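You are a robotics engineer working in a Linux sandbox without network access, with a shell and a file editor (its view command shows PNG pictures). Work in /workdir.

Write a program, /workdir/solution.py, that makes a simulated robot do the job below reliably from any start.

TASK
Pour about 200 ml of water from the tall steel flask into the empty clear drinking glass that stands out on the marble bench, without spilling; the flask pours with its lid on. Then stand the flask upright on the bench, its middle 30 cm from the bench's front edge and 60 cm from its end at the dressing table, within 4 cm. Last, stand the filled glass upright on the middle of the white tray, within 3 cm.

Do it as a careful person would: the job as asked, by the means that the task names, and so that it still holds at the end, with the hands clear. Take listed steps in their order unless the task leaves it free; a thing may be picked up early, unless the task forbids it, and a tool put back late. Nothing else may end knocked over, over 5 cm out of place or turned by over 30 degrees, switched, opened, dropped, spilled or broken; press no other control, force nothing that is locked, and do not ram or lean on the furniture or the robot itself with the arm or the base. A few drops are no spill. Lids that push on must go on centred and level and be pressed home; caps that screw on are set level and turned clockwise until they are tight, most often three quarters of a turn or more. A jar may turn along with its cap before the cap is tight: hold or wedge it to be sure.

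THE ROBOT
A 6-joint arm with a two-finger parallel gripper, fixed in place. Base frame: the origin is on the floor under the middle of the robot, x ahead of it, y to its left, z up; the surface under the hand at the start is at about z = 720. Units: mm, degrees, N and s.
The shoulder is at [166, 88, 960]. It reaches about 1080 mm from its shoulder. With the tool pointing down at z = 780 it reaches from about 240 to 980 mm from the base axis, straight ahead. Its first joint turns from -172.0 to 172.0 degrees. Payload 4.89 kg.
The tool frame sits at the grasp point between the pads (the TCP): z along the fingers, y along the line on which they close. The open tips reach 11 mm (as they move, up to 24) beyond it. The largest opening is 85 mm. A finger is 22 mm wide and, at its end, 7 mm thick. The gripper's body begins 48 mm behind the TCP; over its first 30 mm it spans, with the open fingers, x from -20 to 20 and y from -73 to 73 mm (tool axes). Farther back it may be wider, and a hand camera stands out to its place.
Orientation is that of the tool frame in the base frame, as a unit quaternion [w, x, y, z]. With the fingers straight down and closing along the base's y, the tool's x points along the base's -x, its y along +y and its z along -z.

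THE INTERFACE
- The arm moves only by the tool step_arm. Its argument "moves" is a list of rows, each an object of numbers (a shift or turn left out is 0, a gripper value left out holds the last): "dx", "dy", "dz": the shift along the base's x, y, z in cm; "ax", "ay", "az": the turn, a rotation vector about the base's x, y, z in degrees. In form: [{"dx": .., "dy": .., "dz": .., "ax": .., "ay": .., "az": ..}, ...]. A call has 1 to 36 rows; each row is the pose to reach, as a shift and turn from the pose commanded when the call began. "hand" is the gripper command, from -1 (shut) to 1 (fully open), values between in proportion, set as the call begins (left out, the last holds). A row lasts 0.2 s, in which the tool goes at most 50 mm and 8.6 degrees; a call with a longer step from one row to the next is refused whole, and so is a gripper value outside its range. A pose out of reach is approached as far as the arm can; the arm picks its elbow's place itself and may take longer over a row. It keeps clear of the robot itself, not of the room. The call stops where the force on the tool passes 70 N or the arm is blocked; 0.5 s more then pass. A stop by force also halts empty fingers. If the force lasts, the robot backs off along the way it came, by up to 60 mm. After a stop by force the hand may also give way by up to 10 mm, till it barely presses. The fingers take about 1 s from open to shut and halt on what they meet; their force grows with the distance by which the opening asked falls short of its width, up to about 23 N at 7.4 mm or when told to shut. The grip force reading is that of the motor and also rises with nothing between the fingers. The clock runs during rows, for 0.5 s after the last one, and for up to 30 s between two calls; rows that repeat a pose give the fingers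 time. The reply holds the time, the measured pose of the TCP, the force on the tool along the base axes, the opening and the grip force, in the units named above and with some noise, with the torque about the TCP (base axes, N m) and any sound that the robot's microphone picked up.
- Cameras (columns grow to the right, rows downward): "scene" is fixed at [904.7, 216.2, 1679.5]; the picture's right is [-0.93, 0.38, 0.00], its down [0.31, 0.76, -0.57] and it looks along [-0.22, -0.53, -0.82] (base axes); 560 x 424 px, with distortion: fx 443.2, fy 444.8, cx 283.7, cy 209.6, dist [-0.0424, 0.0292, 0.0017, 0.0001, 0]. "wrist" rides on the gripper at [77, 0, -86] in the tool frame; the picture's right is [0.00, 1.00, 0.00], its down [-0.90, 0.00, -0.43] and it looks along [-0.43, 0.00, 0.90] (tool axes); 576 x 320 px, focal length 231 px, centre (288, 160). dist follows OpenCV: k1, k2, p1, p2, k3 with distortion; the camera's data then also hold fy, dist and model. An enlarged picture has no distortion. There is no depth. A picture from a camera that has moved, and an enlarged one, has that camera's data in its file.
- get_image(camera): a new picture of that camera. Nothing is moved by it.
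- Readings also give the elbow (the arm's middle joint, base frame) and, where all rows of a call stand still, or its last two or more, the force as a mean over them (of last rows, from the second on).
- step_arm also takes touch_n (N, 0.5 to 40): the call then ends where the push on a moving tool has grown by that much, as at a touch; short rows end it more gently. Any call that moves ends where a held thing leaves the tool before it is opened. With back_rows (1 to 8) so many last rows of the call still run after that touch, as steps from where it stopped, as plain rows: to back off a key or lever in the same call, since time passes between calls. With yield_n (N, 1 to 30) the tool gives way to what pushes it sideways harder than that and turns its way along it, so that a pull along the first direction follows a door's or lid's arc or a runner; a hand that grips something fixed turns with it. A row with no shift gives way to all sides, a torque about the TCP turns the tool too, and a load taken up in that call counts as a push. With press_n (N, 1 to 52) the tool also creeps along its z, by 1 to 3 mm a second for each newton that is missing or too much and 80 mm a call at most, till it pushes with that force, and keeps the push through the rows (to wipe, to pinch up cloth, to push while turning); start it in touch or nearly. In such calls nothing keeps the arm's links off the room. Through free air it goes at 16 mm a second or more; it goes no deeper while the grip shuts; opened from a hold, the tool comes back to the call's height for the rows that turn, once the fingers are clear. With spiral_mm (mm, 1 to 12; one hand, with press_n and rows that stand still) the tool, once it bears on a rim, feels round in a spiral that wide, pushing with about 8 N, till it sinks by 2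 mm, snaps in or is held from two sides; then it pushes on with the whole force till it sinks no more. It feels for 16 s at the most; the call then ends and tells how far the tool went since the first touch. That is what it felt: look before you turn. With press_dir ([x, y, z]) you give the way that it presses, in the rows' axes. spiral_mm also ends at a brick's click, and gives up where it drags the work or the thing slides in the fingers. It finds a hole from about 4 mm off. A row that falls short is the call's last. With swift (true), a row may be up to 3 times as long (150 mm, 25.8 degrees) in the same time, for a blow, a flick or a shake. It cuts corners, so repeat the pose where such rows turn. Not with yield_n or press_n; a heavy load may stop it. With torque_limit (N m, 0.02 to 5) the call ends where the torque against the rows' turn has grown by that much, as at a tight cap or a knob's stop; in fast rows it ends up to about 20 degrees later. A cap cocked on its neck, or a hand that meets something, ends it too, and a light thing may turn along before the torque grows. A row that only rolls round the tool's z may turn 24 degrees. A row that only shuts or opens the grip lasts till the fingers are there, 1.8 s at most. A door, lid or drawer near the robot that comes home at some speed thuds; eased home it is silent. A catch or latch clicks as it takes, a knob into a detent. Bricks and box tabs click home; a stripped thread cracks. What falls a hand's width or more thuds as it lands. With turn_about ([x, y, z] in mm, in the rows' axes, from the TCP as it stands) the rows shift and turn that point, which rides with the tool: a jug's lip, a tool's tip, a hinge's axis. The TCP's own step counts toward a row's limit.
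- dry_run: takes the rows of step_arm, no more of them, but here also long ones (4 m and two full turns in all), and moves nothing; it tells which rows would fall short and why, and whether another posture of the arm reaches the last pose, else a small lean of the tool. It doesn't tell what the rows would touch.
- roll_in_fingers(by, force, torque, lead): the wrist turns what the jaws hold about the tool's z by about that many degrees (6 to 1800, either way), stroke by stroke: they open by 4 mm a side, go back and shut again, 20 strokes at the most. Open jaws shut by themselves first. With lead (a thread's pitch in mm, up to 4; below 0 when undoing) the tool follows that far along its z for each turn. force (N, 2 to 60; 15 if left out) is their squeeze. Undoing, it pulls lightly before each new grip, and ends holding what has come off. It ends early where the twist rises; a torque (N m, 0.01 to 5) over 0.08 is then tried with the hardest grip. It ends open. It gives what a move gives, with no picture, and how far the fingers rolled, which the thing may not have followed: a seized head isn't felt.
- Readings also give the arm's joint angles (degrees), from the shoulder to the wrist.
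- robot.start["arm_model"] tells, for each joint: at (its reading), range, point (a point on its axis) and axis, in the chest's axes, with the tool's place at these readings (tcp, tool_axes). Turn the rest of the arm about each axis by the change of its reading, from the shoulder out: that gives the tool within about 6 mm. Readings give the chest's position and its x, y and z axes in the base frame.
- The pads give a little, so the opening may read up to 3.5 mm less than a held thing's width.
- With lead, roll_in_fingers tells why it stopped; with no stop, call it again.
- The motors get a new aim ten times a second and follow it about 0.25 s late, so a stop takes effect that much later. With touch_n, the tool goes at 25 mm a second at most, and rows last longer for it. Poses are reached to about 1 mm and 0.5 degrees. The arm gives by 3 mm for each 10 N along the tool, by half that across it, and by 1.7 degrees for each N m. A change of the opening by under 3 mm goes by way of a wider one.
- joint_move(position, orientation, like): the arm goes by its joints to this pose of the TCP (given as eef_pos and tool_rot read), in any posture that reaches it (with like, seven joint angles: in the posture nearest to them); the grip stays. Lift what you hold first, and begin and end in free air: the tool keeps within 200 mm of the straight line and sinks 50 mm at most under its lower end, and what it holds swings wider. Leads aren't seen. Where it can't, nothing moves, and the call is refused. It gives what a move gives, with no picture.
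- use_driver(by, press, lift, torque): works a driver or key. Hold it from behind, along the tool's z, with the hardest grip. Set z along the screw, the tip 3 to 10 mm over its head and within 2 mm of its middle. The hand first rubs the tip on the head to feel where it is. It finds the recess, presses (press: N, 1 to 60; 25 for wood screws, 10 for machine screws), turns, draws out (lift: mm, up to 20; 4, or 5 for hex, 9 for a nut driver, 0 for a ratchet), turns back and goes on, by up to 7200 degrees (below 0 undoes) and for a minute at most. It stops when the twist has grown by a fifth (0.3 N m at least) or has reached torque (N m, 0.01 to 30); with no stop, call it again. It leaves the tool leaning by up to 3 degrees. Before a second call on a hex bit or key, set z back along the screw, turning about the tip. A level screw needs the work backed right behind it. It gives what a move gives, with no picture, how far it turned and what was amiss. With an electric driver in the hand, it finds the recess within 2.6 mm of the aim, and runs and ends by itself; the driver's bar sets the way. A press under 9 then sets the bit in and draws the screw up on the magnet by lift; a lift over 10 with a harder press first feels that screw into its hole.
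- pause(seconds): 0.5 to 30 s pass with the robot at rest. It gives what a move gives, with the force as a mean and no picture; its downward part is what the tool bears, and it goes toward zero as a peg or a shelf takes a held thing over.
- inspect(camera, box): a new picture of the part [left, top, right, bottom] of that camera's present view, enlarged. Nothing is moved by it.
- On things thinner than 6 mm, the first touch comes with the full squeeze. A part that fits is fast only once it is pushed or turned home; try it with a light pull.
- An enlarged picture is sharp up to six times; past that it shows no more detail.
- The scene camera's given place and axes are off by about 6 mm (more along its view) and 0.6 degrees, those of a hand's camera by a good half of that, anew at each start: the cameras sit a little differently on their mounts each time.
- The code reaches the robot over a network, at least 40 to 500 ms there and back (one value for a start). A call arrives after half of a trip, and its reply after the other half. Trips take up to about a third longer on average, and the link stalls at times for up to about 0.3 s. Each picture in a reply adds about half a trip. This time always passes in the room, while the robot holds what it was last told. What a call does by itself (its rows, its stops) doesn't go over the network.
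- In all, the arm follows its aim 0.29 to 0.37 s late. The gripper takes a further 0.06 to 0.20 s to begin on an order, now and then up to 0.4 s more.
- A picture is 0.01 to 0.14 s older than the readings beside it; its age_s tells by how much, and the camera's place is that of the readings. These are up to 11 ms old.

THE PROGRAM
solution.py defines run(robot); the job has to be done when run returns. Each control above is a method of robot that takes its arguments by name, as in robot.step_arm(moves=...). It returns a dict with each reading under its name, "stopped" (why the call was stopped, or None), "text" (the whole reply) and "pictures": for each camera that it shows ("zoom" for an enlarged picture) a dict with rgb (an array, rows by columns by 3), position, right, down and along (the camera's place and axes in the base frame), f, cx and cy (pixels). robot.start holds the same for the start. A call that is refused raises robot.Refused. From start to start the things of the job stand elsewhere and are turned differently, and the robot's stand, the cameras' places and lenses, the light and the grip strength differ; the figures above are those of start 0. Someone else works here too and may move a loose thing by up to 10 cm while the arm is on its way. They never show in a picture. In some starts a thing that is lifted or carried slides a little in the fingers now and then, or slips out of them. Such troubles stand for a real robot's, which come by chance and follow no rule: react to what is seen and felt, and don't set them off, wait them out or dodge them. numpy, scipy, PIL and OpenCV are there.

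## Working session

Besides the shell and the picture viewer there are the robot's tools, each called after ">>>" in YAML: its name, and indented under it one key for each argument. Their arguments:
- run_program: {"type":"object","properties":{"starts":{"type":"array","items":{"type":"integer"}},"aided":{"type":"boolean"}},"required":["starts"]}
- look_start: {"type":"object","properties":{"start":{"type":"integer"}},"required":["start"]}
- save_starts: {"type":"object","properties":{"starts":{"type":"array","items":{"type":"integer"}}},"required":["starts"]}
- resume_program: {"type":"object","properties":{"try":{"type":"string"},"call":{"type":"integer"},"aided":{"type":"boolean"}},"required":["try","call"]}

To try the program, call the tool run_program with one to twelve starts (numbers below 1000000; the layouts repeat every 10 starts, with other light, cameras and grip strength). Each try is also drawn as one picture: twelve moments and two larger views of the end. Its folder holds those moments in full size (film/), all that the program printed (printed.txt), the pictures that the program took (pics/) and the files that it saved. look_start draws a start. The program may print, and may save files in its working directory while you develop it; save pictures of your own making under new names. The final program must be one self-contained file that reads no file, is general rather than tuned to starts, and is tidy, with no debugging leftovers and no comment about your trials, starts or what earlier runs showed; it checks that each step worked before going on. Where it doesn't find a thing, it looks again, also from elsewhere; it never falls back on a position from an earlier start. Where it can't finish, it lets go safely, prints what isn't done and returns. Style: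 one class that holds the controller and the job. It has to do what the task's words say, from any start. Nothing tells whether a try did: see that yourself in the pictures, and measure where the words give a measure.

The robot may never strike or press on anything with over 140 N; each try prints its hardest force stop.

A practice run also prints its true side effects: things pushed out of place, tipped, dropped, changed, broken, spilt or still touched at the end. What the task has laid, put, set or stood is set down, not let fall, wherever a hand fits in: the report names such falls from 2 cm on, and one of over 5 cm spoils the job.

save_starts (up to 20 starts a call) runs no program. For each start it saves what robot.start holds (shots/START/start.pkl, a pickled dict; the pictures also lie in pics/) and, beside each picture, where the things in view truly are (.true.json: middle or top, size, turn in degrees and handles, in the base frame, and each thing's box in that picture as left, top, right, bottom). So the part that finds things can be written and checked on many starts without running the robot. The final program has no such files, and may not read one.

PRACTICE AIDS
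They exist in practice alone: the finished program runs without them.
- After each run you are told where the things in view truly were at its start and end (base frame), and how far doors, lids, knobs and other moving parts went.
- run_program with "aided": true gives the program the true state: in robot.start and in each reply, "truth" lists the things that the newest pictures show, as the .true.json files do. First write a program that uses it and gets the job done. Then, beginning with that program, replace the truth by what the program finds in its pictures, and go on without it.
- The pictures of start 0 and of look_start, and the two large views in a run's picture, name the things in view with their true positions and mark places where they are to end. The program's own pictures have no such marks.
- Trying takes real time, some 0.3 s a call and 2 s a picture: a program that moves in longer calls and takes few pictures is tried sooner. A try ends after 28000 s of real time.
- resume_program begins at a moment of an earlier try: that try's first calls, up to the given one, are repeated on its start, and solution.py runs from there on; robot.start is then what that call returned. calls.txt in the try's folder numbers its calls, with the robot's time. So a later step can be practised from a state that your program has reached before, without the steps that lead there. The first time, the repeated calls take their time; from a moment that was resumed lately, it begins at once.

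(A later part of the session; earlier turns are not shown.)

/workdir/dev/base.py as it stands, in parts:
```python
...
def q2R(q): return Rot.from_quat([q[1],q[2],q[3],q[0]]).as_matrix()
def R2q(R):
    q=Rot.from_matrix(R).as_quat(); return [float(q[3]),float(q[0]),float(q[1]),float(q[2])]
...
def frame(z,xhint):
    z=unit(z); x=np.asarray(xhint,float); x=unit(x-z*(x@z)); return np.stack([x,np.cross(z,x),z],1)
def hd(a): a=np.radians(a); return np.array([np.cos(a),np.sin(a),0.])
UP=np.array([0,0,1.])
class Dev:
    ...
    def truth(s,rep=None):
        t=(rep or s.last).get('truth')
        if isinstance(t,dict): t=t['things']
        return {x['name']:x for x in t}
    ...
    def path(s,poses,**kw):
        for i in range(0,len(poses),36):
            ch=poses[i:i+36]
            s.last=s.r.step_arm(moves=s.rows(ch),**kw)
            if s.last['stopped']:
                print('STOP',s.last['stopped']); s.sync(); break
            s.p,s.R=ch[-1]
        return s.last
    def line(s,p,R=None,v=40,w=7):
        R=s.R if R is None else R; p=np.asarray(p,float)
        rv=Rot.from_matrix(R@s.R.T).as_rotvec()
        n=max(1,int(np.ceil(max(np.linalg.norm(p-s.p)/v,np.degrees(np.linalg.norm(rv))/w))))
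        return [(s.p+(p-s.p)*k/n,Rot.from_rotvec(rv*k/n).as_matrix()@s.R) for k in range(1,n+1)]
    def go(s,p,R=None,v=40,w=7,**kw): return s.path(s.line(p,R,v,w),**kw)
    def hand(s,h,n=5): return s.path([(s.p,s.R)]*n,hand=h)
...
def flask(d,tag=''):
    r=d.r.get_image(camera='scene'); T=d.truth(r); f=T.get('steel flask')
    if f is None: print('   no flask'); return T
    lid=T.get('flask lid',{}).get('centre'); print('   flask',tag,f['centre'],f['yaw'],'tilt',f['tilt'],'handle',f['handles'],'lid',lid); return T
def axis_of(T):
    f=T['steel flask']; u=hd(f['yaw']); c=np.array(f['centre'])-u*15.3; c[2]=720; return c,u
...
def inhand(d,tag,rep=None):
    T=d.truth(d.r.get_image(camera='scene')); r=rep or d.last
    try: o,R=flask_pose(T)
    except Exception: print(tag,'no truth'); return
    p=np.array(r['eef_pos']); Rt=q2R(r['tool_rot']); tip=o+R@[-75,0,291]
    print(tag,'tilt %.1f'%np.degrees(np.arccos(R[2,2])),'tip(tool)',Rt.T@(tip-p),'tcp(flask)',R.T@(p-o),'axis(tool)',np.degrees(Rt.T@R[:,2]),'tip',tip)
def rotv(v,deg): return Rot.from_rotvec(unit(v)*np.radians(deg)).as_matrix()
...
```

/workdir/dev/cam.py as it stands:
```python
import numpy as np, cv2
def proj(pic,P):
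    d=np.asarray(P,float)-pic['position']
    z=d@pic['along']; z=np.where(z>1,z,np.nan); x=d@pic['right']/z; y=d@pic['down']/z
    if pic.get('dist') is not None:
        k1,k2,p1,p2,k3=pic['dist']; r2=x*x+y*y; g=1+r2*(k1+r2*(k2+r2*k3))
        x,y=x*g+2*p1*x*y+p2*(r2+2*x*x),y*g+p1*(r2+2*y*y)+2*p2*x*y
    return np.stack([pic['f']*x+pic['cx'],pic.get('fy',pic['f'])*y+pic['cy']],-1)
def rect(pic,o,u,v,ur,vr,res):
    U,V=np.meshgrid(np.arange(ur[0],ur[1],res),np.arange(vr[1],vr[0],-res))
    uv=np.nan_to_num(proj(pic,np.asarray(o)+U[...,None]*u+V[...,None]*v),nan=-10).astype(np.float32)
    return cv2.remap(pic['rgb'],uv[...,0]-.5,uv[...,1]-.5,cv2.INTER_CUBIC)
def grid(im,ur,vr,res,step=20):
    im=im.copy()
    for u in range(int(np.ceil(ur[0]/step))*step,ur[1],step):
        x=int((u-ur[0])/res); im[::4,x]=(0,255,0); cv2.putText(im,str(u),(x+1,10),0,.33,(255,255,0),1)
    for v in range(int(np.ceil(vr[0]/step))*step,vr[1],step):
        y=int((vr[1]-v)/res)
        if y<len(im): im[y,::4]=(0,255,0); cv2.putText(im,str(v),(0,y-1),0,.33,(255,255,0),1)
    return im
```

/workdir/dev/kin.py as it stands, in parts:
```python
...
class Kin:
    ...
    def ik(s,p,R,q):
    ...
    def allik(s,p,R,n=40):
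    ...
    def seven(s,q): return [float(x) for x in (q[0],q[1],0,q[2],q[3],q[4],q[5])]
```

>>> run_program:
  starts: [5,17]
  aided: true

```text
start 5: the program crashed; ended at 18 s after 13 calls; force stops 0; side effects: none; picture: runs/011_start5/film.png
truly, at the start (base frame, mm): steel flask middle [871.0, -251.0, 866.0], turned 156.0 degrees; drinking glass middle [478.0, -28.0, 786.0], turned 171.0 degrees; marble bench top [600.0, -295.0, 720.0], turned -90.0 degrees; white tray middle [821.0, 78.0, 729.0], turned -147.0 degrees
truly, at the end (base frame, mm): steel flask middle [871.0, -251.0, 866.0], turned 156.0 degrees; drinking glass middle [478.0, -28.0, 786.0], turned 171.0 degrees; marble bench top [600.0, -295.0, 720.0], turned -90.0 degrees; white tray middle [821.0, 78.0, 729.0], turned -147.0 degrees
[ 710.8   -6.3 1217.1] 4.1 [710.2, -6.3, 1217.0] [-20.0, 0.0, 0.0, 100.1, 10.2, -70.0, 90.1]
55 dt 1.1 (0.7) [-27.9   7.7   0.   91.6   7.1  -7.3  87.7] err [ 0.6  0.4 -0.3] [-0.3  0.1 -0.1] None
60 dt 1.0 (0.7) [-28.    9.8   0.   89.3   3.2  -2.1  84.1] err [ 1.1  0.1 -0.2] [-0.2 -0.  -0.1] None
64 dt 1.1 (0.7) [-28.1   9.6   0.   89.6   7.7   2.   88.5] err [ 0.3 -0.3 -0.4] [ 0.  -0.2 -0.2] None
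67 dt 1.1 (0.7) [-28.1  10.2   0.   88.8   8.5   5.2  89.4] err [ 0.1 -1.1 -0.1] [-0.  -0.1  0.1] None
69 dt 1.0 (0.7) [-28.1  10.4   0.   88.5   8.6   6.9  89.5] err [-0.2 -1.1  0. ] [-0.  -0.1 -0.3] None
70 dt 1.1 (0.7) [-28.   10.6   0.   88.3   8.5   7.9  89.5] err [-0.4 -0.5 -0.2] [ 0.1 -0.2 -0.2] None
71 dt 1.1 (0.7) [-28.   11.    0.   87.9   8.5   8.8  89.6] err [ 0.2 -0.9  0. ] [ 0.1 -0.2 -0.2] None
73 dt 1.0 (0.7) [-27.9  11.4   0.   87.3   8.5  10.8  89.6] err [-0.1 -0.6  0.1] [-0.1 -0.1 -0.1] None
76 dt 1.3 (0.7) [-27.8  12.1   0.   86.4   8.4  13.8  89.7] err [-0.2 -0.2 -0.1] [-0.  -0.2 -0. ] None
80 dt 1.0 (0.7) [-27.5  13.    0.   85.3   8.3  17.5  89.8] err [-0.7  0.2  0.1] [-0.1 -0.2  0. ] None
Traceback (most recent call last):
  File "solution.py", line 15, in run
    t=d.last['t']; d.path([pose(a)]); tell(a,t,1)
                   ~~~~~~^^^^^^^^^^^
  File "/workdir/dev/base.py", line 29, in path
    s.last=s.r.step_arm(moves=s.rows(ch),**kw)
           ~~~~~~~~~~~~^^^^^^^^^^^^^^^^^^^^^^^
Refused: row 1 steps farther than a row can; nothing moved

start 17: the program crashed; ended at 16 s after 13 calls; force stops 0; side effects: none; picture: runs/011_start17/film.png
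truly, at the start (base frame, mm): steel flask middle [809.0, -357.0, 866.0], turned 138.0 degrees; drinking glass middle [507.0, 8.0, 786.0], turned 13.0 degrees; marble bench top [650.0, -245.0, 720.0], turned -90.0 degrees; white tray middle [910.0, 171.0, 729.0], turned -62.0 degrees
truly, at the end (base frame, mm): steel flask middle [809.0, -357.0, 866.0], turned 138.0 degrees; drinking glass middle [507.0, 8.0, 786.0], turned 13.0 degrees; marble bench top [650.0, -245.0, 720.0], turned -90.0 degrees; white tray middle [910.0, 171.0, 729.0], turned -62.0 degrees
[ 710.5   -6.  1217. ] 4.0 [710.7, -5.7, 1216.9] [-20.1, 0.0, 0.0, 100.0, 9.9, -69.7, 89.8]
55 dt 1.0 (0.7) [-27.9   7.6   0.   91.8   7.4  -7.3  88. ] err [ 0.3  0.8 -0.8] [-0.3  0.2 -0.2] None
60 dt 0.9 (0.7) [-28.    9.4   0.   89.8   3.8  -2.3  84.6] err [-0.1  0.9 -0.7] [-0.2  0.1 -0.3] None
64 dt 0.9 (0.7) [-28.    9.5   0.   89.7   6.9   1.8  87.6] err [-0.6  0.9 -0.6] [ 0.1 -0.1 -0.2] None
67 dt 0.9 (0.7) [-27.9  10.1   0.   89.2   8.3   4.8  89. ] err [ 0.2  1.1 -1.5] [ 0.1 -0.1 -0.1] None
69 dt 0.9 (0.7) [-27.9  10.6   0.   88.6   8.6   6.8  89.3] err [ 0.2  0.7 -1.5] [ 0.1 -0.1 -0.1] None
70 dt 0.9 (0.7) [-27.8  10.9   0.   88.1   8.4   7.8  89.4] err [ 1.   0.7 -0.5] [ 0.1 -0.1 -0.1] None
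71 dt 0.9 (0.7) [-27.8  11.2   0.   87.8   8.4   8.7  89.5] err [ 1.5  0.1 -0.4] [ 0.1 -0.1 -0.1] None
73 dt 0.9 (0.7) [-27.7  11.6   0.   87.2   8.4  10.6  89.6] err [ 1.6  0.4 -0.3] [ 0.1 -0.1 -0.2] None
76 dt 0.9 (0.7) [-27.7  12.4   0.   86.2   8.4  13.8  89.8] err [ 1.5 -0.6 -0.4] [-0.  -0.1  0.1] None
80 dt 0.9 (0.7) [-27.5  13.2   0.   85.2   8.3  17.5  89.8] err [ 0.7 -0.7 -0.1] [-0.  -0.2 -0.1] None
Traceback (most recent call last):
  File "solution.py", line 15, in run
    t=d.last['t']; d.path([pose(a)]); tell(a,t,1)
                   ~~~~~~^^^^^^^^^^^
  File "/workdir/dev/base.py", line 29, in path
    s.last=s.r.step_arm(moves=s.rows(ch),**kw)
           ~~~~~~~~~~~~^^^^^^^^^^^^^^^^^^^^^^^
Refused: row 1 steps farther than a row can; nothing moved
```

```bash
cd /workdir; cat > solution.py <<'EOF'
import sys; sys.path.insert(0,'/workdir/dev')
from base import *
from kin import *
np.set_printoptions(precision=1,suppress=True,linewidth=200)
def run(robot):
    d=Dev(robot); T=d.truth(); K=Kin(robot.start); c,u=axis_of(T)
    z=np.cross(UP,u); z*=np.sign(z@c); R=frame(z,u); p=c+u*79+UP*212+z*8
    pp=p-z*100; qs=K.allik(pp+UP*200,R); q=min(qs,key=lambda q:q[3])
    r=robot.joint_move(position=list(pp+UP*200),orientation=R2q(R),like=K.seven(q)); d.last=r; d.p,d.R=pp+UP*200,R
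    d.go(pp,R,hand=0.3); d.go(p,v=10); d.hand(1,8); d.go(p+UP*20,v=3); d.go(p+UP*170,v=15); inhand(d,'up')
    az=np.degrees(np.arctan2(c[1],c[0])); P0=hd(az)*600+UP*d.p[2]; h0=np.degrees(np.arctan2(z[1],z[0]))
    def pose(a): return P0,rotv(UP,az+a-h0)@R
    def tell(tag,t0,n):
        r=d.last; Rm=q2R(r['tool_rot']); print(tag,'dt %.1f (%.1f)'%(r['t']-t0,.2*n+.5),np.array(r['joint angles']),'err',np.array(r['eef_pos'])-d.p,np.degrees(Rot.from_matrix(Rm@d.R.T).as_rotvec()),r['contact_force'],r['stopped'])
    d.go(*pose(20),v=20,w=3)
    for step in (2,4,1.5):
        for seq in (np.arange(20,74,step),np.arange(72,19,-step)):
            t=d.last['t']; d.path([pose(a) for a in seq]); tell(f'sweep{step}',t,len(seq))
        inhand(d,'  ')
    for a in np.arange(36,76,4): t=d.last['t']; n=len(d.line(*pose(a),w=1)); d.go(*pose(a),w=1); tell(a,t,n)
    inhand(d,'  ')
EOF
```

```text
(no output)
```

>>> run_program:
  starts: [24,29]
  aided: true

```text
start 24: the program ran to its end; ended at 84 s after 28 calls; force stops 0; side effects: flask is still touched; picture: runs/012_start24/film.png
truly, at the start (base frame, mm): steel flask middle [828.0, -388.0, 866.0], turned -124.0 degrees; drinking glass middle [530.0, -164.0, 786.0], turned 93.0 degrees; marble bench top [700.0, -395.0, 720.0], turned -90.0 degrees; white tray middle [907.0, 67.0, 729.0], turned -10.0 degrees; flask lid middle [837.0, -375.0, 1012.0], turned -124.0 degrees
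truly, at the end (base frame, mm): steel flask middle [499.0, -212.0, 1029.0], turned -43.0 degrees; drinking glass middle [530.0, -164.0, 786.0], turned 93.0 degrees; marble bench top [700.0, -395.0, 720.0], turned -90.0 degrees; white tray middle [907.0, 67.0, 729.0], turned -10.0 degrees; flask lid middle [481.0, -196.0, 1174.0], turned -43.0 degrees
2 (5.9) [-67.   21.9   0.   91.3  23.   24.9  87.7] err [ 1.1  0.3 -2.3] [-1.3 -1.6  0.1] [0.3, -0.5, -18.0] None
sweep2 dt 6.3 (5.9) [-66.4  -5.3   0.  123.4  28.5 -27.8  88.3] err [ 0.5  0.4 -2.9] [-2.  -0.1  0.1] [-0.7, -0.4, -18.0] None
   tilt 3.0 tip(tool) [-154.1  -76.4   -7. ] tcp(flask) [ 77.7   8.3 212.1] axis(tool) [ -1.  -57.3   0.4] tip [ 551.7  -88.4 1170. ]
sweep4 dt 4.0 (3.3) [-67.1  22.    0.   91.4  23.1  25.   87.7] err [ 0.4 -0.2 -3.3] [-1.3 -1.6  0.1] [0.9, -0.7, -17.2] None
sweep4 dt 3.8 (3.3) [-66.5  -5.3   0.  123.4  28.2 -27.6  88.3] err [-0.4  0.1 -3.2] [-1.9  0.   0.1] [0.7, -0.3, -16.8] None
   tilt 3.0 tip(tool) [-154.5  -76.4   -7.3] tcp(flask) [ 78.    8.4 211.7] axis(tool) [ -1.1 -57.3   0.2] tip [ 550.7  -88.4 1170. ]
sweep1.5 dt 8.4 (7.7) [-67.1  22.    0.   91.3  23.2  25.5  87.9] err [-1.1  0.2 -2.8] [-1.2 -1.4  0.1] [-0.5, 0.5, -18.3] None
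sweep1.5 dt 8.1 (7.7) [-66.4  -5.5   0.  123.6  28.9 -28.2  88.7] err [-0.3 -0.2 -3. ] [-1.9 -0.2  0.1] [-1.3, 0.5, -17.7] None
   tilt 3.2 tip(tool) [-154.5  -75.7   -6.6] tcp(flask) [ 77.6   8.2 211.8] axis(tool) [ -1.3 -57.3   0.4] tip [ 552.5  -88.9 1169.5]
36 dt 4.7 (3.9) [-70.    2.1   0.  116.3  30.3  -8.1  89.8] err [-0.2 -0.2 -2.9] [-2.1 -0.7  0. ] [0.1, 0.4, -17.6] None
40 dt 1.9 (1.5) [-70.2   4.3   0.  113.8  28.6  -4.1  88.4] err [ 0.1 -0.2 -2.8] [-2.1 -0.6 -0.3] [0.5, -0.3, -17.6] None
44 dt 1.6 (1.3) [-70.3   6.9   0.  110.8  26.8   0.3  87. ] err [-0.   0.4 -2.8] [-1.9 -0.7  0.2] [0.2, 0.2, -18.0] None
48 dt 1.7 (1.3) [-70.3   9.7   0.  107.9  23.4   4.   83.8] err [-0.4 -0.2 -3.2] [-1.8 -1.1 -0.2] [0.0, -0.1, -18.0] None
52 dt 1.9 (1.5) [-70.   11.3   0.  105.8  26.4   8.1  87.4] err [-0.5 -0.3 -3.9] [-1.6 -1.   0.3] [-0.8, 0.2, -17.8] None
56 dt 1.8 (1.5) [-69.6  13.3   0.  103.2  26.   11.3  87.5] err [ 0.7 -0.4 -3.2] [-1.6 -1.1 -0.1] [0.9, -0.3, -18.1] None
60 dt 1.7 (1.3) [-69.1  15.7   0.  100.2  24.8  14.8  86.7] err [ 0.8 -0.7 -3.1] [-1.6 -1.5 -0.1] [0.1, -1.8, -16.9] None
64 dt 1.7 (1.3) [-68.5  17.6   0.   97.3  24.9  18.5  88. ] err [ 0.2 -0.3 -2.3] [-1.5 -1.2  0.2] [0.2, 0.7, -17.5] None
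68 dt 1.7 (1.3) [-67.8  19.9   0.   94.5  23.6  21.6  87.1] err [ 0.8  0.6 -2.6] [-1.4 -1.8 -0. ] [0.9, 0.4, -17.5] None
72 dt 1.8 (1.3) [-67.2  21.8   0.   91.7  23.1  24.8  87.7] err [-0.  -0.2 -3.3] [-1.1 -1.6 -0.2] [0.0, 0.3, -18.0] None
   tilt 3.3 tip(tool) [-154.3  -75.3   -6.2] tcp(flask) [ 77.4   8.3 212.1] axis(tool) [ -1.3 -57.3   0.3] tip [ 427.3 -144.9 1168.8]

start 29: the program ran to its end; ended at 81 s after 28 calls; force stops 0; side effects: flask is still touched; picture: runs/012_start29/film.png
truly, at the start (base frame, mm): steel flask middle [879.0, 211.0, 866.0], turned 124.0 degrees; drinking glass middle [607.0, 185.0, 786.0], turned 94.0 degrees; marble bench top [845.0, 145.0, 720.0], turned -45.0 degrees; white tray middle [700.0, 557.0, 729.0], turned -83.0 degrees; flask lid middle [887.0, 199.0, 1012.0], turned 124.0 degrees
truly, at the end (base frame, mm): steel flask middle [638.0, 119.0, 1028.0], turned 175.0 degrees; drinking glass middle [607.0, 185.0, 786.0], turned 94.0 degrees; marble bench top [845.0, 145.0, 720.0], turned -45.0 degrees; white tray middle [700.0, 557.0, 729.0], turned -83.0 degrees; flask lid middle [668.0, 116.0, 1171.0], turned 175.0 degrees
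 932.2  134.8 1162.6]
sweep2 dt 6.3 (5.9) [-27.5  19.4   0.   95.1  23.8  22.1 -88.4] err [ 0.   0.1 -2.6] [0.4 2.2 0.1] [-0.1, -0.2, -16.4] None
sweep2 dt 6.2 (5.9) [-24.7  -7.4   0.  125.3  28.1 -32.6 -87.9] err [-0.1 -0.5 -3.1] [1.7 0.9 0.1] [0.8, 1.1, -18.0] None
   tilt 5.5 tip(tool) [-154.7   69.2   -6.5] tcp(flask) [ 75.   -7.2 212.3] axis(tool) [-3.6 57.2 -0.2] tip [ 664.7   -5.3 1162.8]
sweep4 dt 3.9 (3.3) [-27.5  19.4   0.   95.2  23.9  22.1 -89. ] err [-0.2 -0.3 -3.4] [0.4 1.8 0.1] [0.0, 0.1, -17.7] None
sweep4 dt 3.6 (3.3) [-24.6  -7.3   0.  125.2  28.4 -32.6 -87.6] err [ 0.8 -0.1 -3.1] [1.8 0.9 0.2] [0.1, -0.2, -18.4] None
   tilt 5.8 tip(tool) [-154.5   69.    -8.2] tcp(flask) [ 74.8  -7.5 212.2] axis(tool) [-3.7 57.2 -0.4] tip [ 664.4   -5.7 1162.3]
sweep1.5 dt 8.3 (7.7) [-27.4  19.7   0.   94.8  23.7  22.4 -88.7] err [ 0.4  0.1 -3.1] [ 0.5  1.8 -0. ] [-0.2, -0.3, -17.6] None
sweep1.5 dt 8.1 (7.7) [-24.3  -7.7   0.  125.4  27.8 -33.5 -88. ] err [-0.3  0.7 -2.8] [1.6 0.9 0.1] [-0.6, -0.1, -18.1] None
   tilt 5.7 tip(tool) [-155.2   68.8   -7.3] tcp(flask) [ 75.3  -7.4 212.1] axis(tool) [-3.8 57.2 -0.4] tip [ 662.8   -5.6 1162.8]
36 dt 4.4 (3.9) [-29.2  -0.3   0.  118.8  29.7 -12.2 -87. ] err [ 0.7 -0.1 -3. ] [ 1.3  1.2 -0. ] [0.1, -0.3, -17.9] None
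40 dt 1.7 (1.3) [-29.6   1.8   0.  116.6  29.1  -7.7 -87.4] err [ 0.4  0.7 -3. ] [1.2 1.5 0.1] [0.3, -0.1, -17.2] None
44 dt 1.8 (1.5) [-30.    4.2   0.  113.8  27.5  -3.4 -88.7] err [ 0.5 -0.3 -2.7] [1.1 1.6 0.1] [0.0, -0.3, -17.6] None
48 dt 1.7 (1.3) [-30.    6.    0.  112.   28.8   0.4 -87.5] err [ 0.7  0.2 -3.6] [ 0.8  1.5 -0.3] [0.0, 0.4, -16.7] None
52 dt 1.8 (1.5) [-29.9   8.4   0.  109.2  27.1   4.4 -88.8] err [ 0.  -0.3 -3.2] [ 0.8  1.5 -0.3] [-0.5, 0.6, -18.6] None
56 dt 1.7 (1.3) [-29.7  10.5   0.  106.6  27.3   8.3 -87.9] err [ 0.3 -0.8 -2.9] [ 0.7  1.8 -0. ] [0.2, 0.0, -16.8] None
60 dt 1.6 (1.3) [-29.2  12.7   0.  103.8  26.3  11.8 -88.3] err [ 0.   0.2 -2.8] [ 0.6  1.9 -0. ] [0.1, -0.1, -18.0] None
64 dt 1.7 (1.3) [-28.8  15.1   0.  101.   25.   15.2 -89. ] err [ 0.2 -0.1 -3.4] [ 0.7  2.  -0.2] [0.1, -0.8, -17.8] None
68 dt 1.6 (1.3) [-28.2  17.1   0.   98.1  25.1  18.7 -88.3] err [ 0.6 -0.3 -3.3] [ 0.3  1.8 -0.1] [1.1, 0.7, -17.4] None
72 dt 1.9 (1.5) [-27.4  19.2   0.   95.1  24.5  22.1 -88.1] err [ 0.1  0.3 -2.7] [0.1 1.9 0.1] [-0.3, 0.5, -17.4] None
   tilt 5.7 tip(tool) [-155.4   68.5   -7.6] tcp(flask) [ 75.4  -7.3 212.2] axis(tool) [-3.8 57.2 -0.2] tip [ 741.9  109.2 1162.7]
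```

```bash
cd /workdir; cat > dev/head.py <<'EOF'
"""Pour a glass of water from the flask, stand the flask at its place, put the glass on the tray.

The flask is too wide for the jaws and too heavy for a pinch on its handle, so both fingers go
through the handle's loop from the side and spread. It is poured by rolling the wrist, and the
water is measured by the weight that the flask loses.

A hand pose is [x, y, z, heading, pitch, roll] in mm and degrees. At pitch 0 and roll 0 the
fingers lie level along the heading, with the camera on top.
"""
import itertools

import cv2
import numpy as np
from scipy.optimize import least_squares
from scipy.spatial.transform import Rotation, Slerp

UP = np.array([0.0, 0.0, 1.0])
BENCH_Z = 720.0

# The job. The flask's place is given along the bench from its end, and in from its front edge.
POUR_ML = 200.0
FLASK_PLACE = (600.0, 300.0)
ML_PER_NEWTON = 101.9

# The flask: heights above its foot, and distances from its axis towards the handle.
FLASK_RADIUS, LID_RADIUS = 57.0, 58.5
COLLAR_FOOT, COLLAR_TOP, LID_TOP = 238.0, 292.0, 314.0
SPOUT_OUT, SPOUT_UP = -75.0, 291.0
LOOP_OUT, LOOP_UP, LOOP_DEPTH = 79.0, 212.0, 8.0     # where the TCP sits in the handle's loop
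FLASK_MIDDLE_OUT = 7.0
ML_PER_DEGREE = 90.0                                 # the most that one more degree of tilt pours
# Parts by which it can be turned: bearing from the handle, distance, height, half width, longest
# stroke, and how far the flask walks outwards and sideways for each radian that it turns.
PUSH_PARTS = ((0.0, 88.0, 270.0, 12.5, 45.0, (35.0, 24.0)),
              (180.0, 66.0, 281.0, 10.0, 25.0, (26.0, 40.0)))

GLASS_RADIUS, GLASS_HEIGHT = 35.0, 132.0
GLASS_GRIPS = ((0.0, 98.0), (20.0, 108.0), (40.0, 110.0))     # pitch of the hand, height of the grip
TRAY_HALF, TRAY_RIM, TRAY_FLOOR = (148.5, 115.5), 19.0, 7.0

# Fixed furniture as boxes in the bench's frame: wall, dressing table, television stand and set.
FURNITURE = np.array([[(-3000, 790, -720), (3000, 3000, 3000)],
                      [(-3000, 230, -720), (-25, 3000, 320)],
                      [(950, 390, -720), (3000, 3000, 220)],
                      [(1150, 200, -720), (3000, 3000, 900)]], float)

# The arm: where its first two axes meet, and its link lengths.
ARM_BASE = np.array([60.0, 0.0, 960.0])
UPPER_ARM, FOREARM, WRIST_SIDE, WRIST_LINK, TOOL_LENGTH = 425.0, 392.0, 134.0, 100.0, 242.0
LEVEL_HAND = Rotation.from_matrix([[0, 0, 1], [0, -1, 0], [1, 0, 0]])
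TRAVEL_Z = BENCH_Z + 430.0
FREE, LADEN, NEAR, CREEP = (40.0, 7.0), (20.0, 3.0), (8.0, 2.0), (2.0, 1.0)     # mm, degrees a row
SAFE = 15.0                                          # least margin that a planned move may have


class Trouble(Exception):
    """A step could not be done."""


def unit(v):
    return v / np.maximum(np.linalg.norm(v, axis=-1, keepdims=True), 1e-9)


def bearing(degrees):
    """Level unit vectors for these headings."""
    a = np.radians(degrees)
    return np.stack([np.cos(a), np.sin(a), np.zeros_like(a)], -1)


def heading_of(v):
    return np.degrees(np.arctan2(v[..., 1], v[..., 0]))


def wrap(degrees, middle=0.0):
    return (degrees - middle + 180.0) % 360.0 - 180.0 + middle


def on_bench(xy, height=0.0):
    xy = np.asarray(xy, float)[..., :2]
    return np.concatenate([xy, np.full(xy.shape[:-1] + (1,), BENCH_Z + height)], -1)


def turn_of(poses):
    return Rotation.from_euler("ZYX", np.asarray(poses)[..., 3:], degrees=True) * LEVEL_HAND


def shifted(pose, ahead=0.0, up=0.0):
    """The pose moved along its fingers and upwards."""
    return np.r_[pose[:3] + ahead * turn_of(pose).apply(UP) + up * UP, pose[3:]]


class Job:
    """The controller and the job."""

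    def __init__(self, robot):
        self.robot = robot
        self.reply = robot.start
        self.aim = self.measured()                   # the pose last commanded: place and turn
        self.pose = None                             # the same as a hand pose, once the wrist is level
        self.mounts = {"wrist": np.zeros(6), "scene": np.zeros(6)}      # camera corrections
        self.bench = None                            # x, y of its corner, heading of its front edge
        self.flask = self.glass = self.tray = None   # x, y and, but for the glass, a heading
        self.load = None                             # "flask", "glass" or None
        self.side = 1                                # 1: the handle is to the hand's right, -1: left
        self.grip_height = 0.0                       # of the TCP above the load's foot
        self.poured = 0.0

EOF
cat > dev/motion.py <<'EOF'
    # ------------------------------------------------------------------ moving and feeling

    def measured(self):
        w, x, y, z = self.reply["tool_rot"]
        return np.array(self.reply["eef_pos"], float), Rotation.from_quat([x, y, z, w])

    def follow(self, poses, speed, **options):
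        """Go through these poses. False if the arm was stopped or fell short."""
        poses = np.atleast_2d(poses)
        places = np.vstack([self.aim[0], poses[:, :3]])
        turns = Rotation.concatenate([self.aim[1], turn_of(poses)])
        cost = np.maximum(np.linalg.norm(np.diff(places, axis=0), axis=1) / speed[0],
                          np.degrees((turns[1:] * turns[:-1].inv()).magnitude()) / speed[1])
        due = np.r_[0.0, np.cumsum(cost + 1e-6)]
        ticks = np.linspace(0.0, due[-1], int(np.ceil(due[-1])) + 1)[1:]
        for call in np.array_split(ticks, (len(ticks) + 35) // 36):
            place = np.stack([np.interp(call, due, column) for column in places.T], 1)
            turn = Slerp(due, turns)(call)
            rows = np.hstack([(place - self.aim[0]) / 10.0, (turn * self.aim[1].inv()).as_rotvec(degrees=True)])
            self.reply = self.robot.step_arm(
                moves=[dict(zip(("dx", "dy", "dz", "ax", "ay", "az"), row)) for row in rows.tolist()], **options)
            self.aim = place[-1], turn[-1]
            if self.reply["stopped"] or np.linalg.norm(self.measured()[0] - place[-1]) > 12.0:
                self.aim = self.measured()
                angles = (self.aim[1] * LEVEL_HAND.inv()).as_matrix()
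                self.pose = np.r_[self.aim[0], heading_of(angles[:, 0]),
                                  np.degrees([-np.arcsin(angles[2, 0]), np.arctan2(angles[2, 1], angles[2, 2])])]
                return False
        self.pose = poses[-1].copy()
        return True

    def must_follow(self, poses, speed, **options):
        if not self.follow(poses, speed, **options):
            raise Trouble("the arm was stopped on its way")

    def set_hand(self, opening):
        """Ask for this opening (mm), wait for the fingers and tell the opening that they reach."""
        self.reply = self.robot.step_arm(moves=[{"dx": 0.0}] * 7, hand=opening / 42.5 - 1.0)
        return self.reply["grip_width"]

    def weigh(self, seconds):
        """The weight that the hand bears, in N."""
        self.reply = self.robot.pause(seconds=seconds)
        return -self.reply.get("mean force", self.reply["contact_force"])[2]

    # ------------------------------------------------------------------ the arm among the things

    @staticmethod
    def arm_shape(poses):
        """Joint angles for poses with the wrist above the hand, and spheres that cover the arm."""
        poses = np.atleast_2d(poses)
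        ahead = turn_of(poses).apply(UP)
        wrist = poses[:, :3] - TOOL_LENGTH * ahead
        span = np.maximum(np.hypot(*(wrist - ARM_BASE)[:, :2].T), WRIST_SIDE + 1.0)
        first = heading_of(wrist - ARM_BASE) - np.degrees(np.arcsin(WRIST_SIDE / span))
        out, left = bearing(first), bearing(first + 90.0)
        forward = np.sum(ahead * out, 1)
        lean = np.arctan2(-ahead[:, 2] * np.sign(forward), np.abs(forward) + 0.01)
        link = np.sin(lean)[:, None] * out + np.cos(lean)[:, None] * UP
        upper_wrist = wrist + WRIST_LINK * link
        radius, height = np.sum((upper_wrist - ARM_BASE) * out, 1), upper_wrist[:, 2] - ARM_BASE[2]
        bend = np.arccos(np.clip((radius ** 2 + height ** 2 - UPPER_ARM ** 2 - FOREARM ** 2)
                                 / (2 * UPPER_ARM * FOREARM), -1, 1))
        lift = np.arctan2(radius, height) - np.arctan2(FOREARM * np.sin(bend), UPPER_ARM + FOREARM * np.cos(bend))
        swing = np.arctan2(np.sum(ahead * left, 1), np.sum(ahead * np.cross(left, link), 1))
        joints = np.stack([first, np.degrees(lift), 0 * first, np.degrees(bend), np.degrees(lift + bend - lean) - 90,
                           wrap(np.degrees(swing) - 90), poses[:, 5]], 1)
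        elbow = ARM_BASE + UPPER_ARM * (np.sin(lift)[:, None] * out + np.cos(lift)[:, None] * UP)
        lower_wrist = upper_wrist - WRIST_SIDE * left
        links = ((ARM_BASE + WRIST_SIDE * left, elbow + WRIST_SIDE * left, 7, 60), (elbow, elbow + 60 * left, 2, 58),
                 (elbow, lower_wrist, 10, 42), (lower_wrist - 20 * left, upper_wrist, 4, 43),
                 (upper_wrist + 10 * link, wrist, 3, 43), (wrist - 20 * ahead, wrist + 100 * ahead, 4, 43))
        centres = np.concatenate([np.linspace(a, b, n, axis=1) for a, b, n, _ in links], 1)
        return joints, centres, np.concatenate([np.full(n, r, float) for _, _, n, r in links])

    @staticmethod
    def hand_spheres(opening):
        """Spheres (x, y, z, radius in the tool frame) that cover the hand; the last is its camera."""
        half, tip = opening / 2.0, np.interp(opening, (25, 55, 85), (24, 20, 11))
        finger = [(half + 6, tip - 8, 15), (half + 7, tip - 24, 15), (half + 10, tip - 46, 21),
                  (half + 24, tip - 50, 17), (half / 2 + 36, -65, 22), (half / 2 + 8, -62, 24)]
        return np.array([(0, s * y, z, r) for s in (-1, 1) for y, z, r in finger]
                        + [(0, 0, -112, 42), (-45, 0, -105, 28), (77, 0, -90, 27)], float)

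    def load_spheres(self, load, side):
        """Spheres in the tool frame that cover the flask or the glass in the hand."""
        if load == "glass":
            return np.array([(0, 0, 0, 40.0)])
        if load != "flask":
            return np.zeros((0, 4))
        rims = [(52 * x, 52 * y, h, 8) for x, y, _ in bearing(np.arange(0, 360, 45)) for h in (6, LID_TOP - 6)]
        parts = np.array([(0, 0, h, 60) for h in np.linspace(56, 260, 6)] + rims
                         + [(88, 0, h, 20) for h in np.linspace(162, 270, 6)] + [(-66, 0, 284, 12)], float)
        out, across, up, radius = parts.T
        return np.stack([out - LOOP_OUT, side * (LOOP_UP - up), across - LOOP_DEPTH, radius], 1)

    @staticmethod
    def carried(poses, spheres):
        poses = np.atleast_2d(poses)
        return poses[:, None, :3] + np.einsum("nij,kj->nki", turn_of(poses).as_matrix(), spheres[:, :3])

    def flask_cylinders(self, flask):
        handle = bearing(flask[2])[:2]
        return [(flask[:2], LID_RADIUS, LID_TOP), (flask[:2] + 82 * handle, 27.0, 284.0),
                (flask[:2] - 62 * handle, 15.0, COLLAR_TOP)]

    def margin(self, poses, load=None, side=None, spare=None, **things):
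        """The least room (mm) that these poses leave to the things, the furniture and the joints' ends.

        The hand and its load may come close to the thing named by spare. Things may be given other
        places than those last seen, or None to leave them out.
        """
        joints, arm, arm_radii = self.arm_shape(poses)
        low, high = np.array([(-160, -80, -1, 20, -58, -163, -160), (160, 104, 1, 152, 260, 150, 160)], float)
        free = np.delete(np.minimum(joints - low, high - joints), 2, 1)
        gaps = [SAFE + 3.0 * free.min()]
        if np.abs(joints[:, 1] + joints[:, 3] - joints[:, 4] - 90).max() > 62:
            gaps.append(0.0)
        held = np.vstack([self.hand_spheres(85.0 if load or spare != "flask" else 55.0),
                          self.load_spheres(load, side or self.side)])
        centres = np.concatenate([arm, self.carried(poses, held)], 1)
        radii, hand = np.r_[arm_radii, held[:, 3]], len(arm_radii)

        along, inward = bearing(self.bench[2]), bearing(self.bench[2] + 90.0)
        local = (centres - on_bench(self.bench)) @ np.stack([along, inward, UP], 1)
        for box_low, box_high in FURNITURE:
            outside = np.maximum(np.maximum(box_low - local, local - box_high), 0.0)
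            gaps.append((np.linalg.norm(outside, axis=-1) - radii).min())
        bare = len(radii) - len(self.load_spheres(load, 1))
        gaps.append((local[:, :bare, 2] - radii[:bare]).min() + SAFE)

        def gap(cylinder, among):
            middle, radius, height = cylinder
            beside = np.linalg.norm(centres[:, among, :2] - middle, axis=-1) - radius
            above = local[:, among, 2] - height
            apart = np.hypot(np.maximum(beside, 0), np.maximum(above, 0)) + np.minimum(np.maximum(beside, above), 0)
            return (apart - radii[among]).min()

        things = {"flask": self.flask, "glass": self.glass, **things}
        for name, place in things.items():
            if place is not None and name != load:
                cylinders = self.flask_cylinders(place) if name == "flask" else [(place[:2], 36.0, GLASS_HEIGHT)]
                gaps += [gap(cylinder, slice(hand if name == spare else None)) for cylinder in cylinders]
        gaps += [gap(part, slice(hand - 7, None)) for part in (((0, 0), 215.0, 90.0), (ARM_BASE[:2], 85.0, 310.0))]
        own = np.linalg.norm(centres[:, hand:, None] - arm[:, None, :19], axis=-1)
        gaps.append((own - radii[hand:, None] - arm_radii[:19]).min())
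        return min(gaps)

    @staticmethod
    def between(start, end, about_wrist=False, draw_in=0.0):
        """Poses from start to end: straight, or with the wrist on an arc round the robot."""
        ends = np.array([start, end], float)
        ends[:, 3] = wrap(ends[:, 3], heading_of(ends[0, :2] + ends[1, :2] - 2 * ARM_BASE[:2]) + 60.0)
        poses = np.linspace(*ends, 25)
        if about_wrist:
            wrist = ends[:, :3] - TOOL_LENGTH * turn_of(ends).apply(UP) - ARM_BASE
            radius = np.linspace(*np.hypot(*wrist[:, :2].T), 25)
            radius += draw_in * (450.0 - radius) * np.sin(np.linspace(0, np.pi, 25))
            poses[:, :2] = (ARM_BASE + radius[:, None] * bearing(np.linspace(*heading_of(wrist), 25))
                            + TOOL_LENGTH * turn_of(poses).apply(UP))[:, :2]
        return poses

    def route(self, start, end, height, **context):
        """The margin and the legs of a way up to that height, across, and down to the end pose."""
        level = 0.0 if context.get("load") != "glass" else start[4]
        top = [np.r_[pose[:2], max(pose[2], height), pose[3], level, pose[5]] for pose in (start, end)]
        rise, descent = self.between(start, top[0]), self.between(top[1], end)
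        best = None
        for shape in ((False, 0.0), (True, 0.0), (True, 0.5), (True, 1.0)):
            across = self.between(*top, *shape)
            room = self.margin(across, **context)
            if best is None or room > best[0]:
                best = room, across
            if room >= 3 * SAFE:
                break
        return min(best[0], self.margin(descent, **context)), (rise, best[1], descent)

    def travel(self, end, height=TRAVEL_Z, **context):
        room, legs = self.route(self.pose, end, height, load=self.load, **context)
        if room < SAFE / 3:
            raise Trouble("there is no free way")
        for leg in legs:
            if np.abs(leg[-1] - leg[0]).max() > 0.5:
                self.must_follow(leg, LADEN if self.load else FREE)

    def level_wrist(self, facing):
        """Change to the posture with the wrist above a level hand, high above the bench."""
        for turn, reach in itertools.product((0, -15, 15, -30), (620, 700)):
            pose = np.r_[bearing(facing + turn)[:2] * reach, 1300.0, facing + turn, 0.0, 0.0]
            x, y, z, w = turn_of(pose).as_quat().tolist()
            try:
                self.reply = self.robot.joint_move(position=pose[:3].tolist(), orientation=[w, x, y, z],
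                                                   like=self.arm_shape(pose)[0][0].tolist())
            except self.robot.Refused:
                continue
            self.aim, self.pose = self.measured(), pose
            if np.abs(self.reply["joint angles"] - self.arm_shape(pose)[0][0]).max() < 20:
                return self.must_follow(pose, NEAR)
        raise Trouble("the arm could not level its hand")

EOF
cat > dev/mk.sh <<'EOF'
cd /workdir/dev; cat head.py motion.py vision.py tasks.py > job.py
EOF
python3 - <<'EOF'
import sys; sys.path.insert(0,'/workdir/dev')
exec(open('/workdir/dev/head.py').read()+open('/workdir/dev/motion.py').read())
import pickle
from kin import Kin
np.set_printoptions(precision=1,suppress=True)
K=Kin(pickle.load(open('/workdir/shots/0/start.pkl','rb')))
for pose in ([700,-200,950,-20,0,90],[600,-300,950,80,0,-90],[600,100,900,-40,30,0],[600,100,900,130,20,0]):
    pose=np.array(pose,float); j=Job.arm_shape(pose)[0][0]
    print(j,K.ik(pose[:3],turn_of(pose).as_matrix(),np.delete(j,2)))
EOF
```

```text
[-34.1  22.1  -0.  118.7  50.8 -75.9  90. ] [-34.1  22.1 118.7  50.8 -75.9  90. ]
[-57.8  56.8  -0.   54.5  21.3  47.8 -90. ] [-57.8  56.8  54.5  21.3  47.8 -90. ]
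[  14.3   26.7    0.   102.4   -5.1 -134.7    0. ] [  14.3   26.8  102.3   -5.6 -134.7   34.8]
[-17.4  44.   -0.   75.1  52.2  59.6   0. ] [-17.4  44.   75.2  52.6  59.6  12.4]
```

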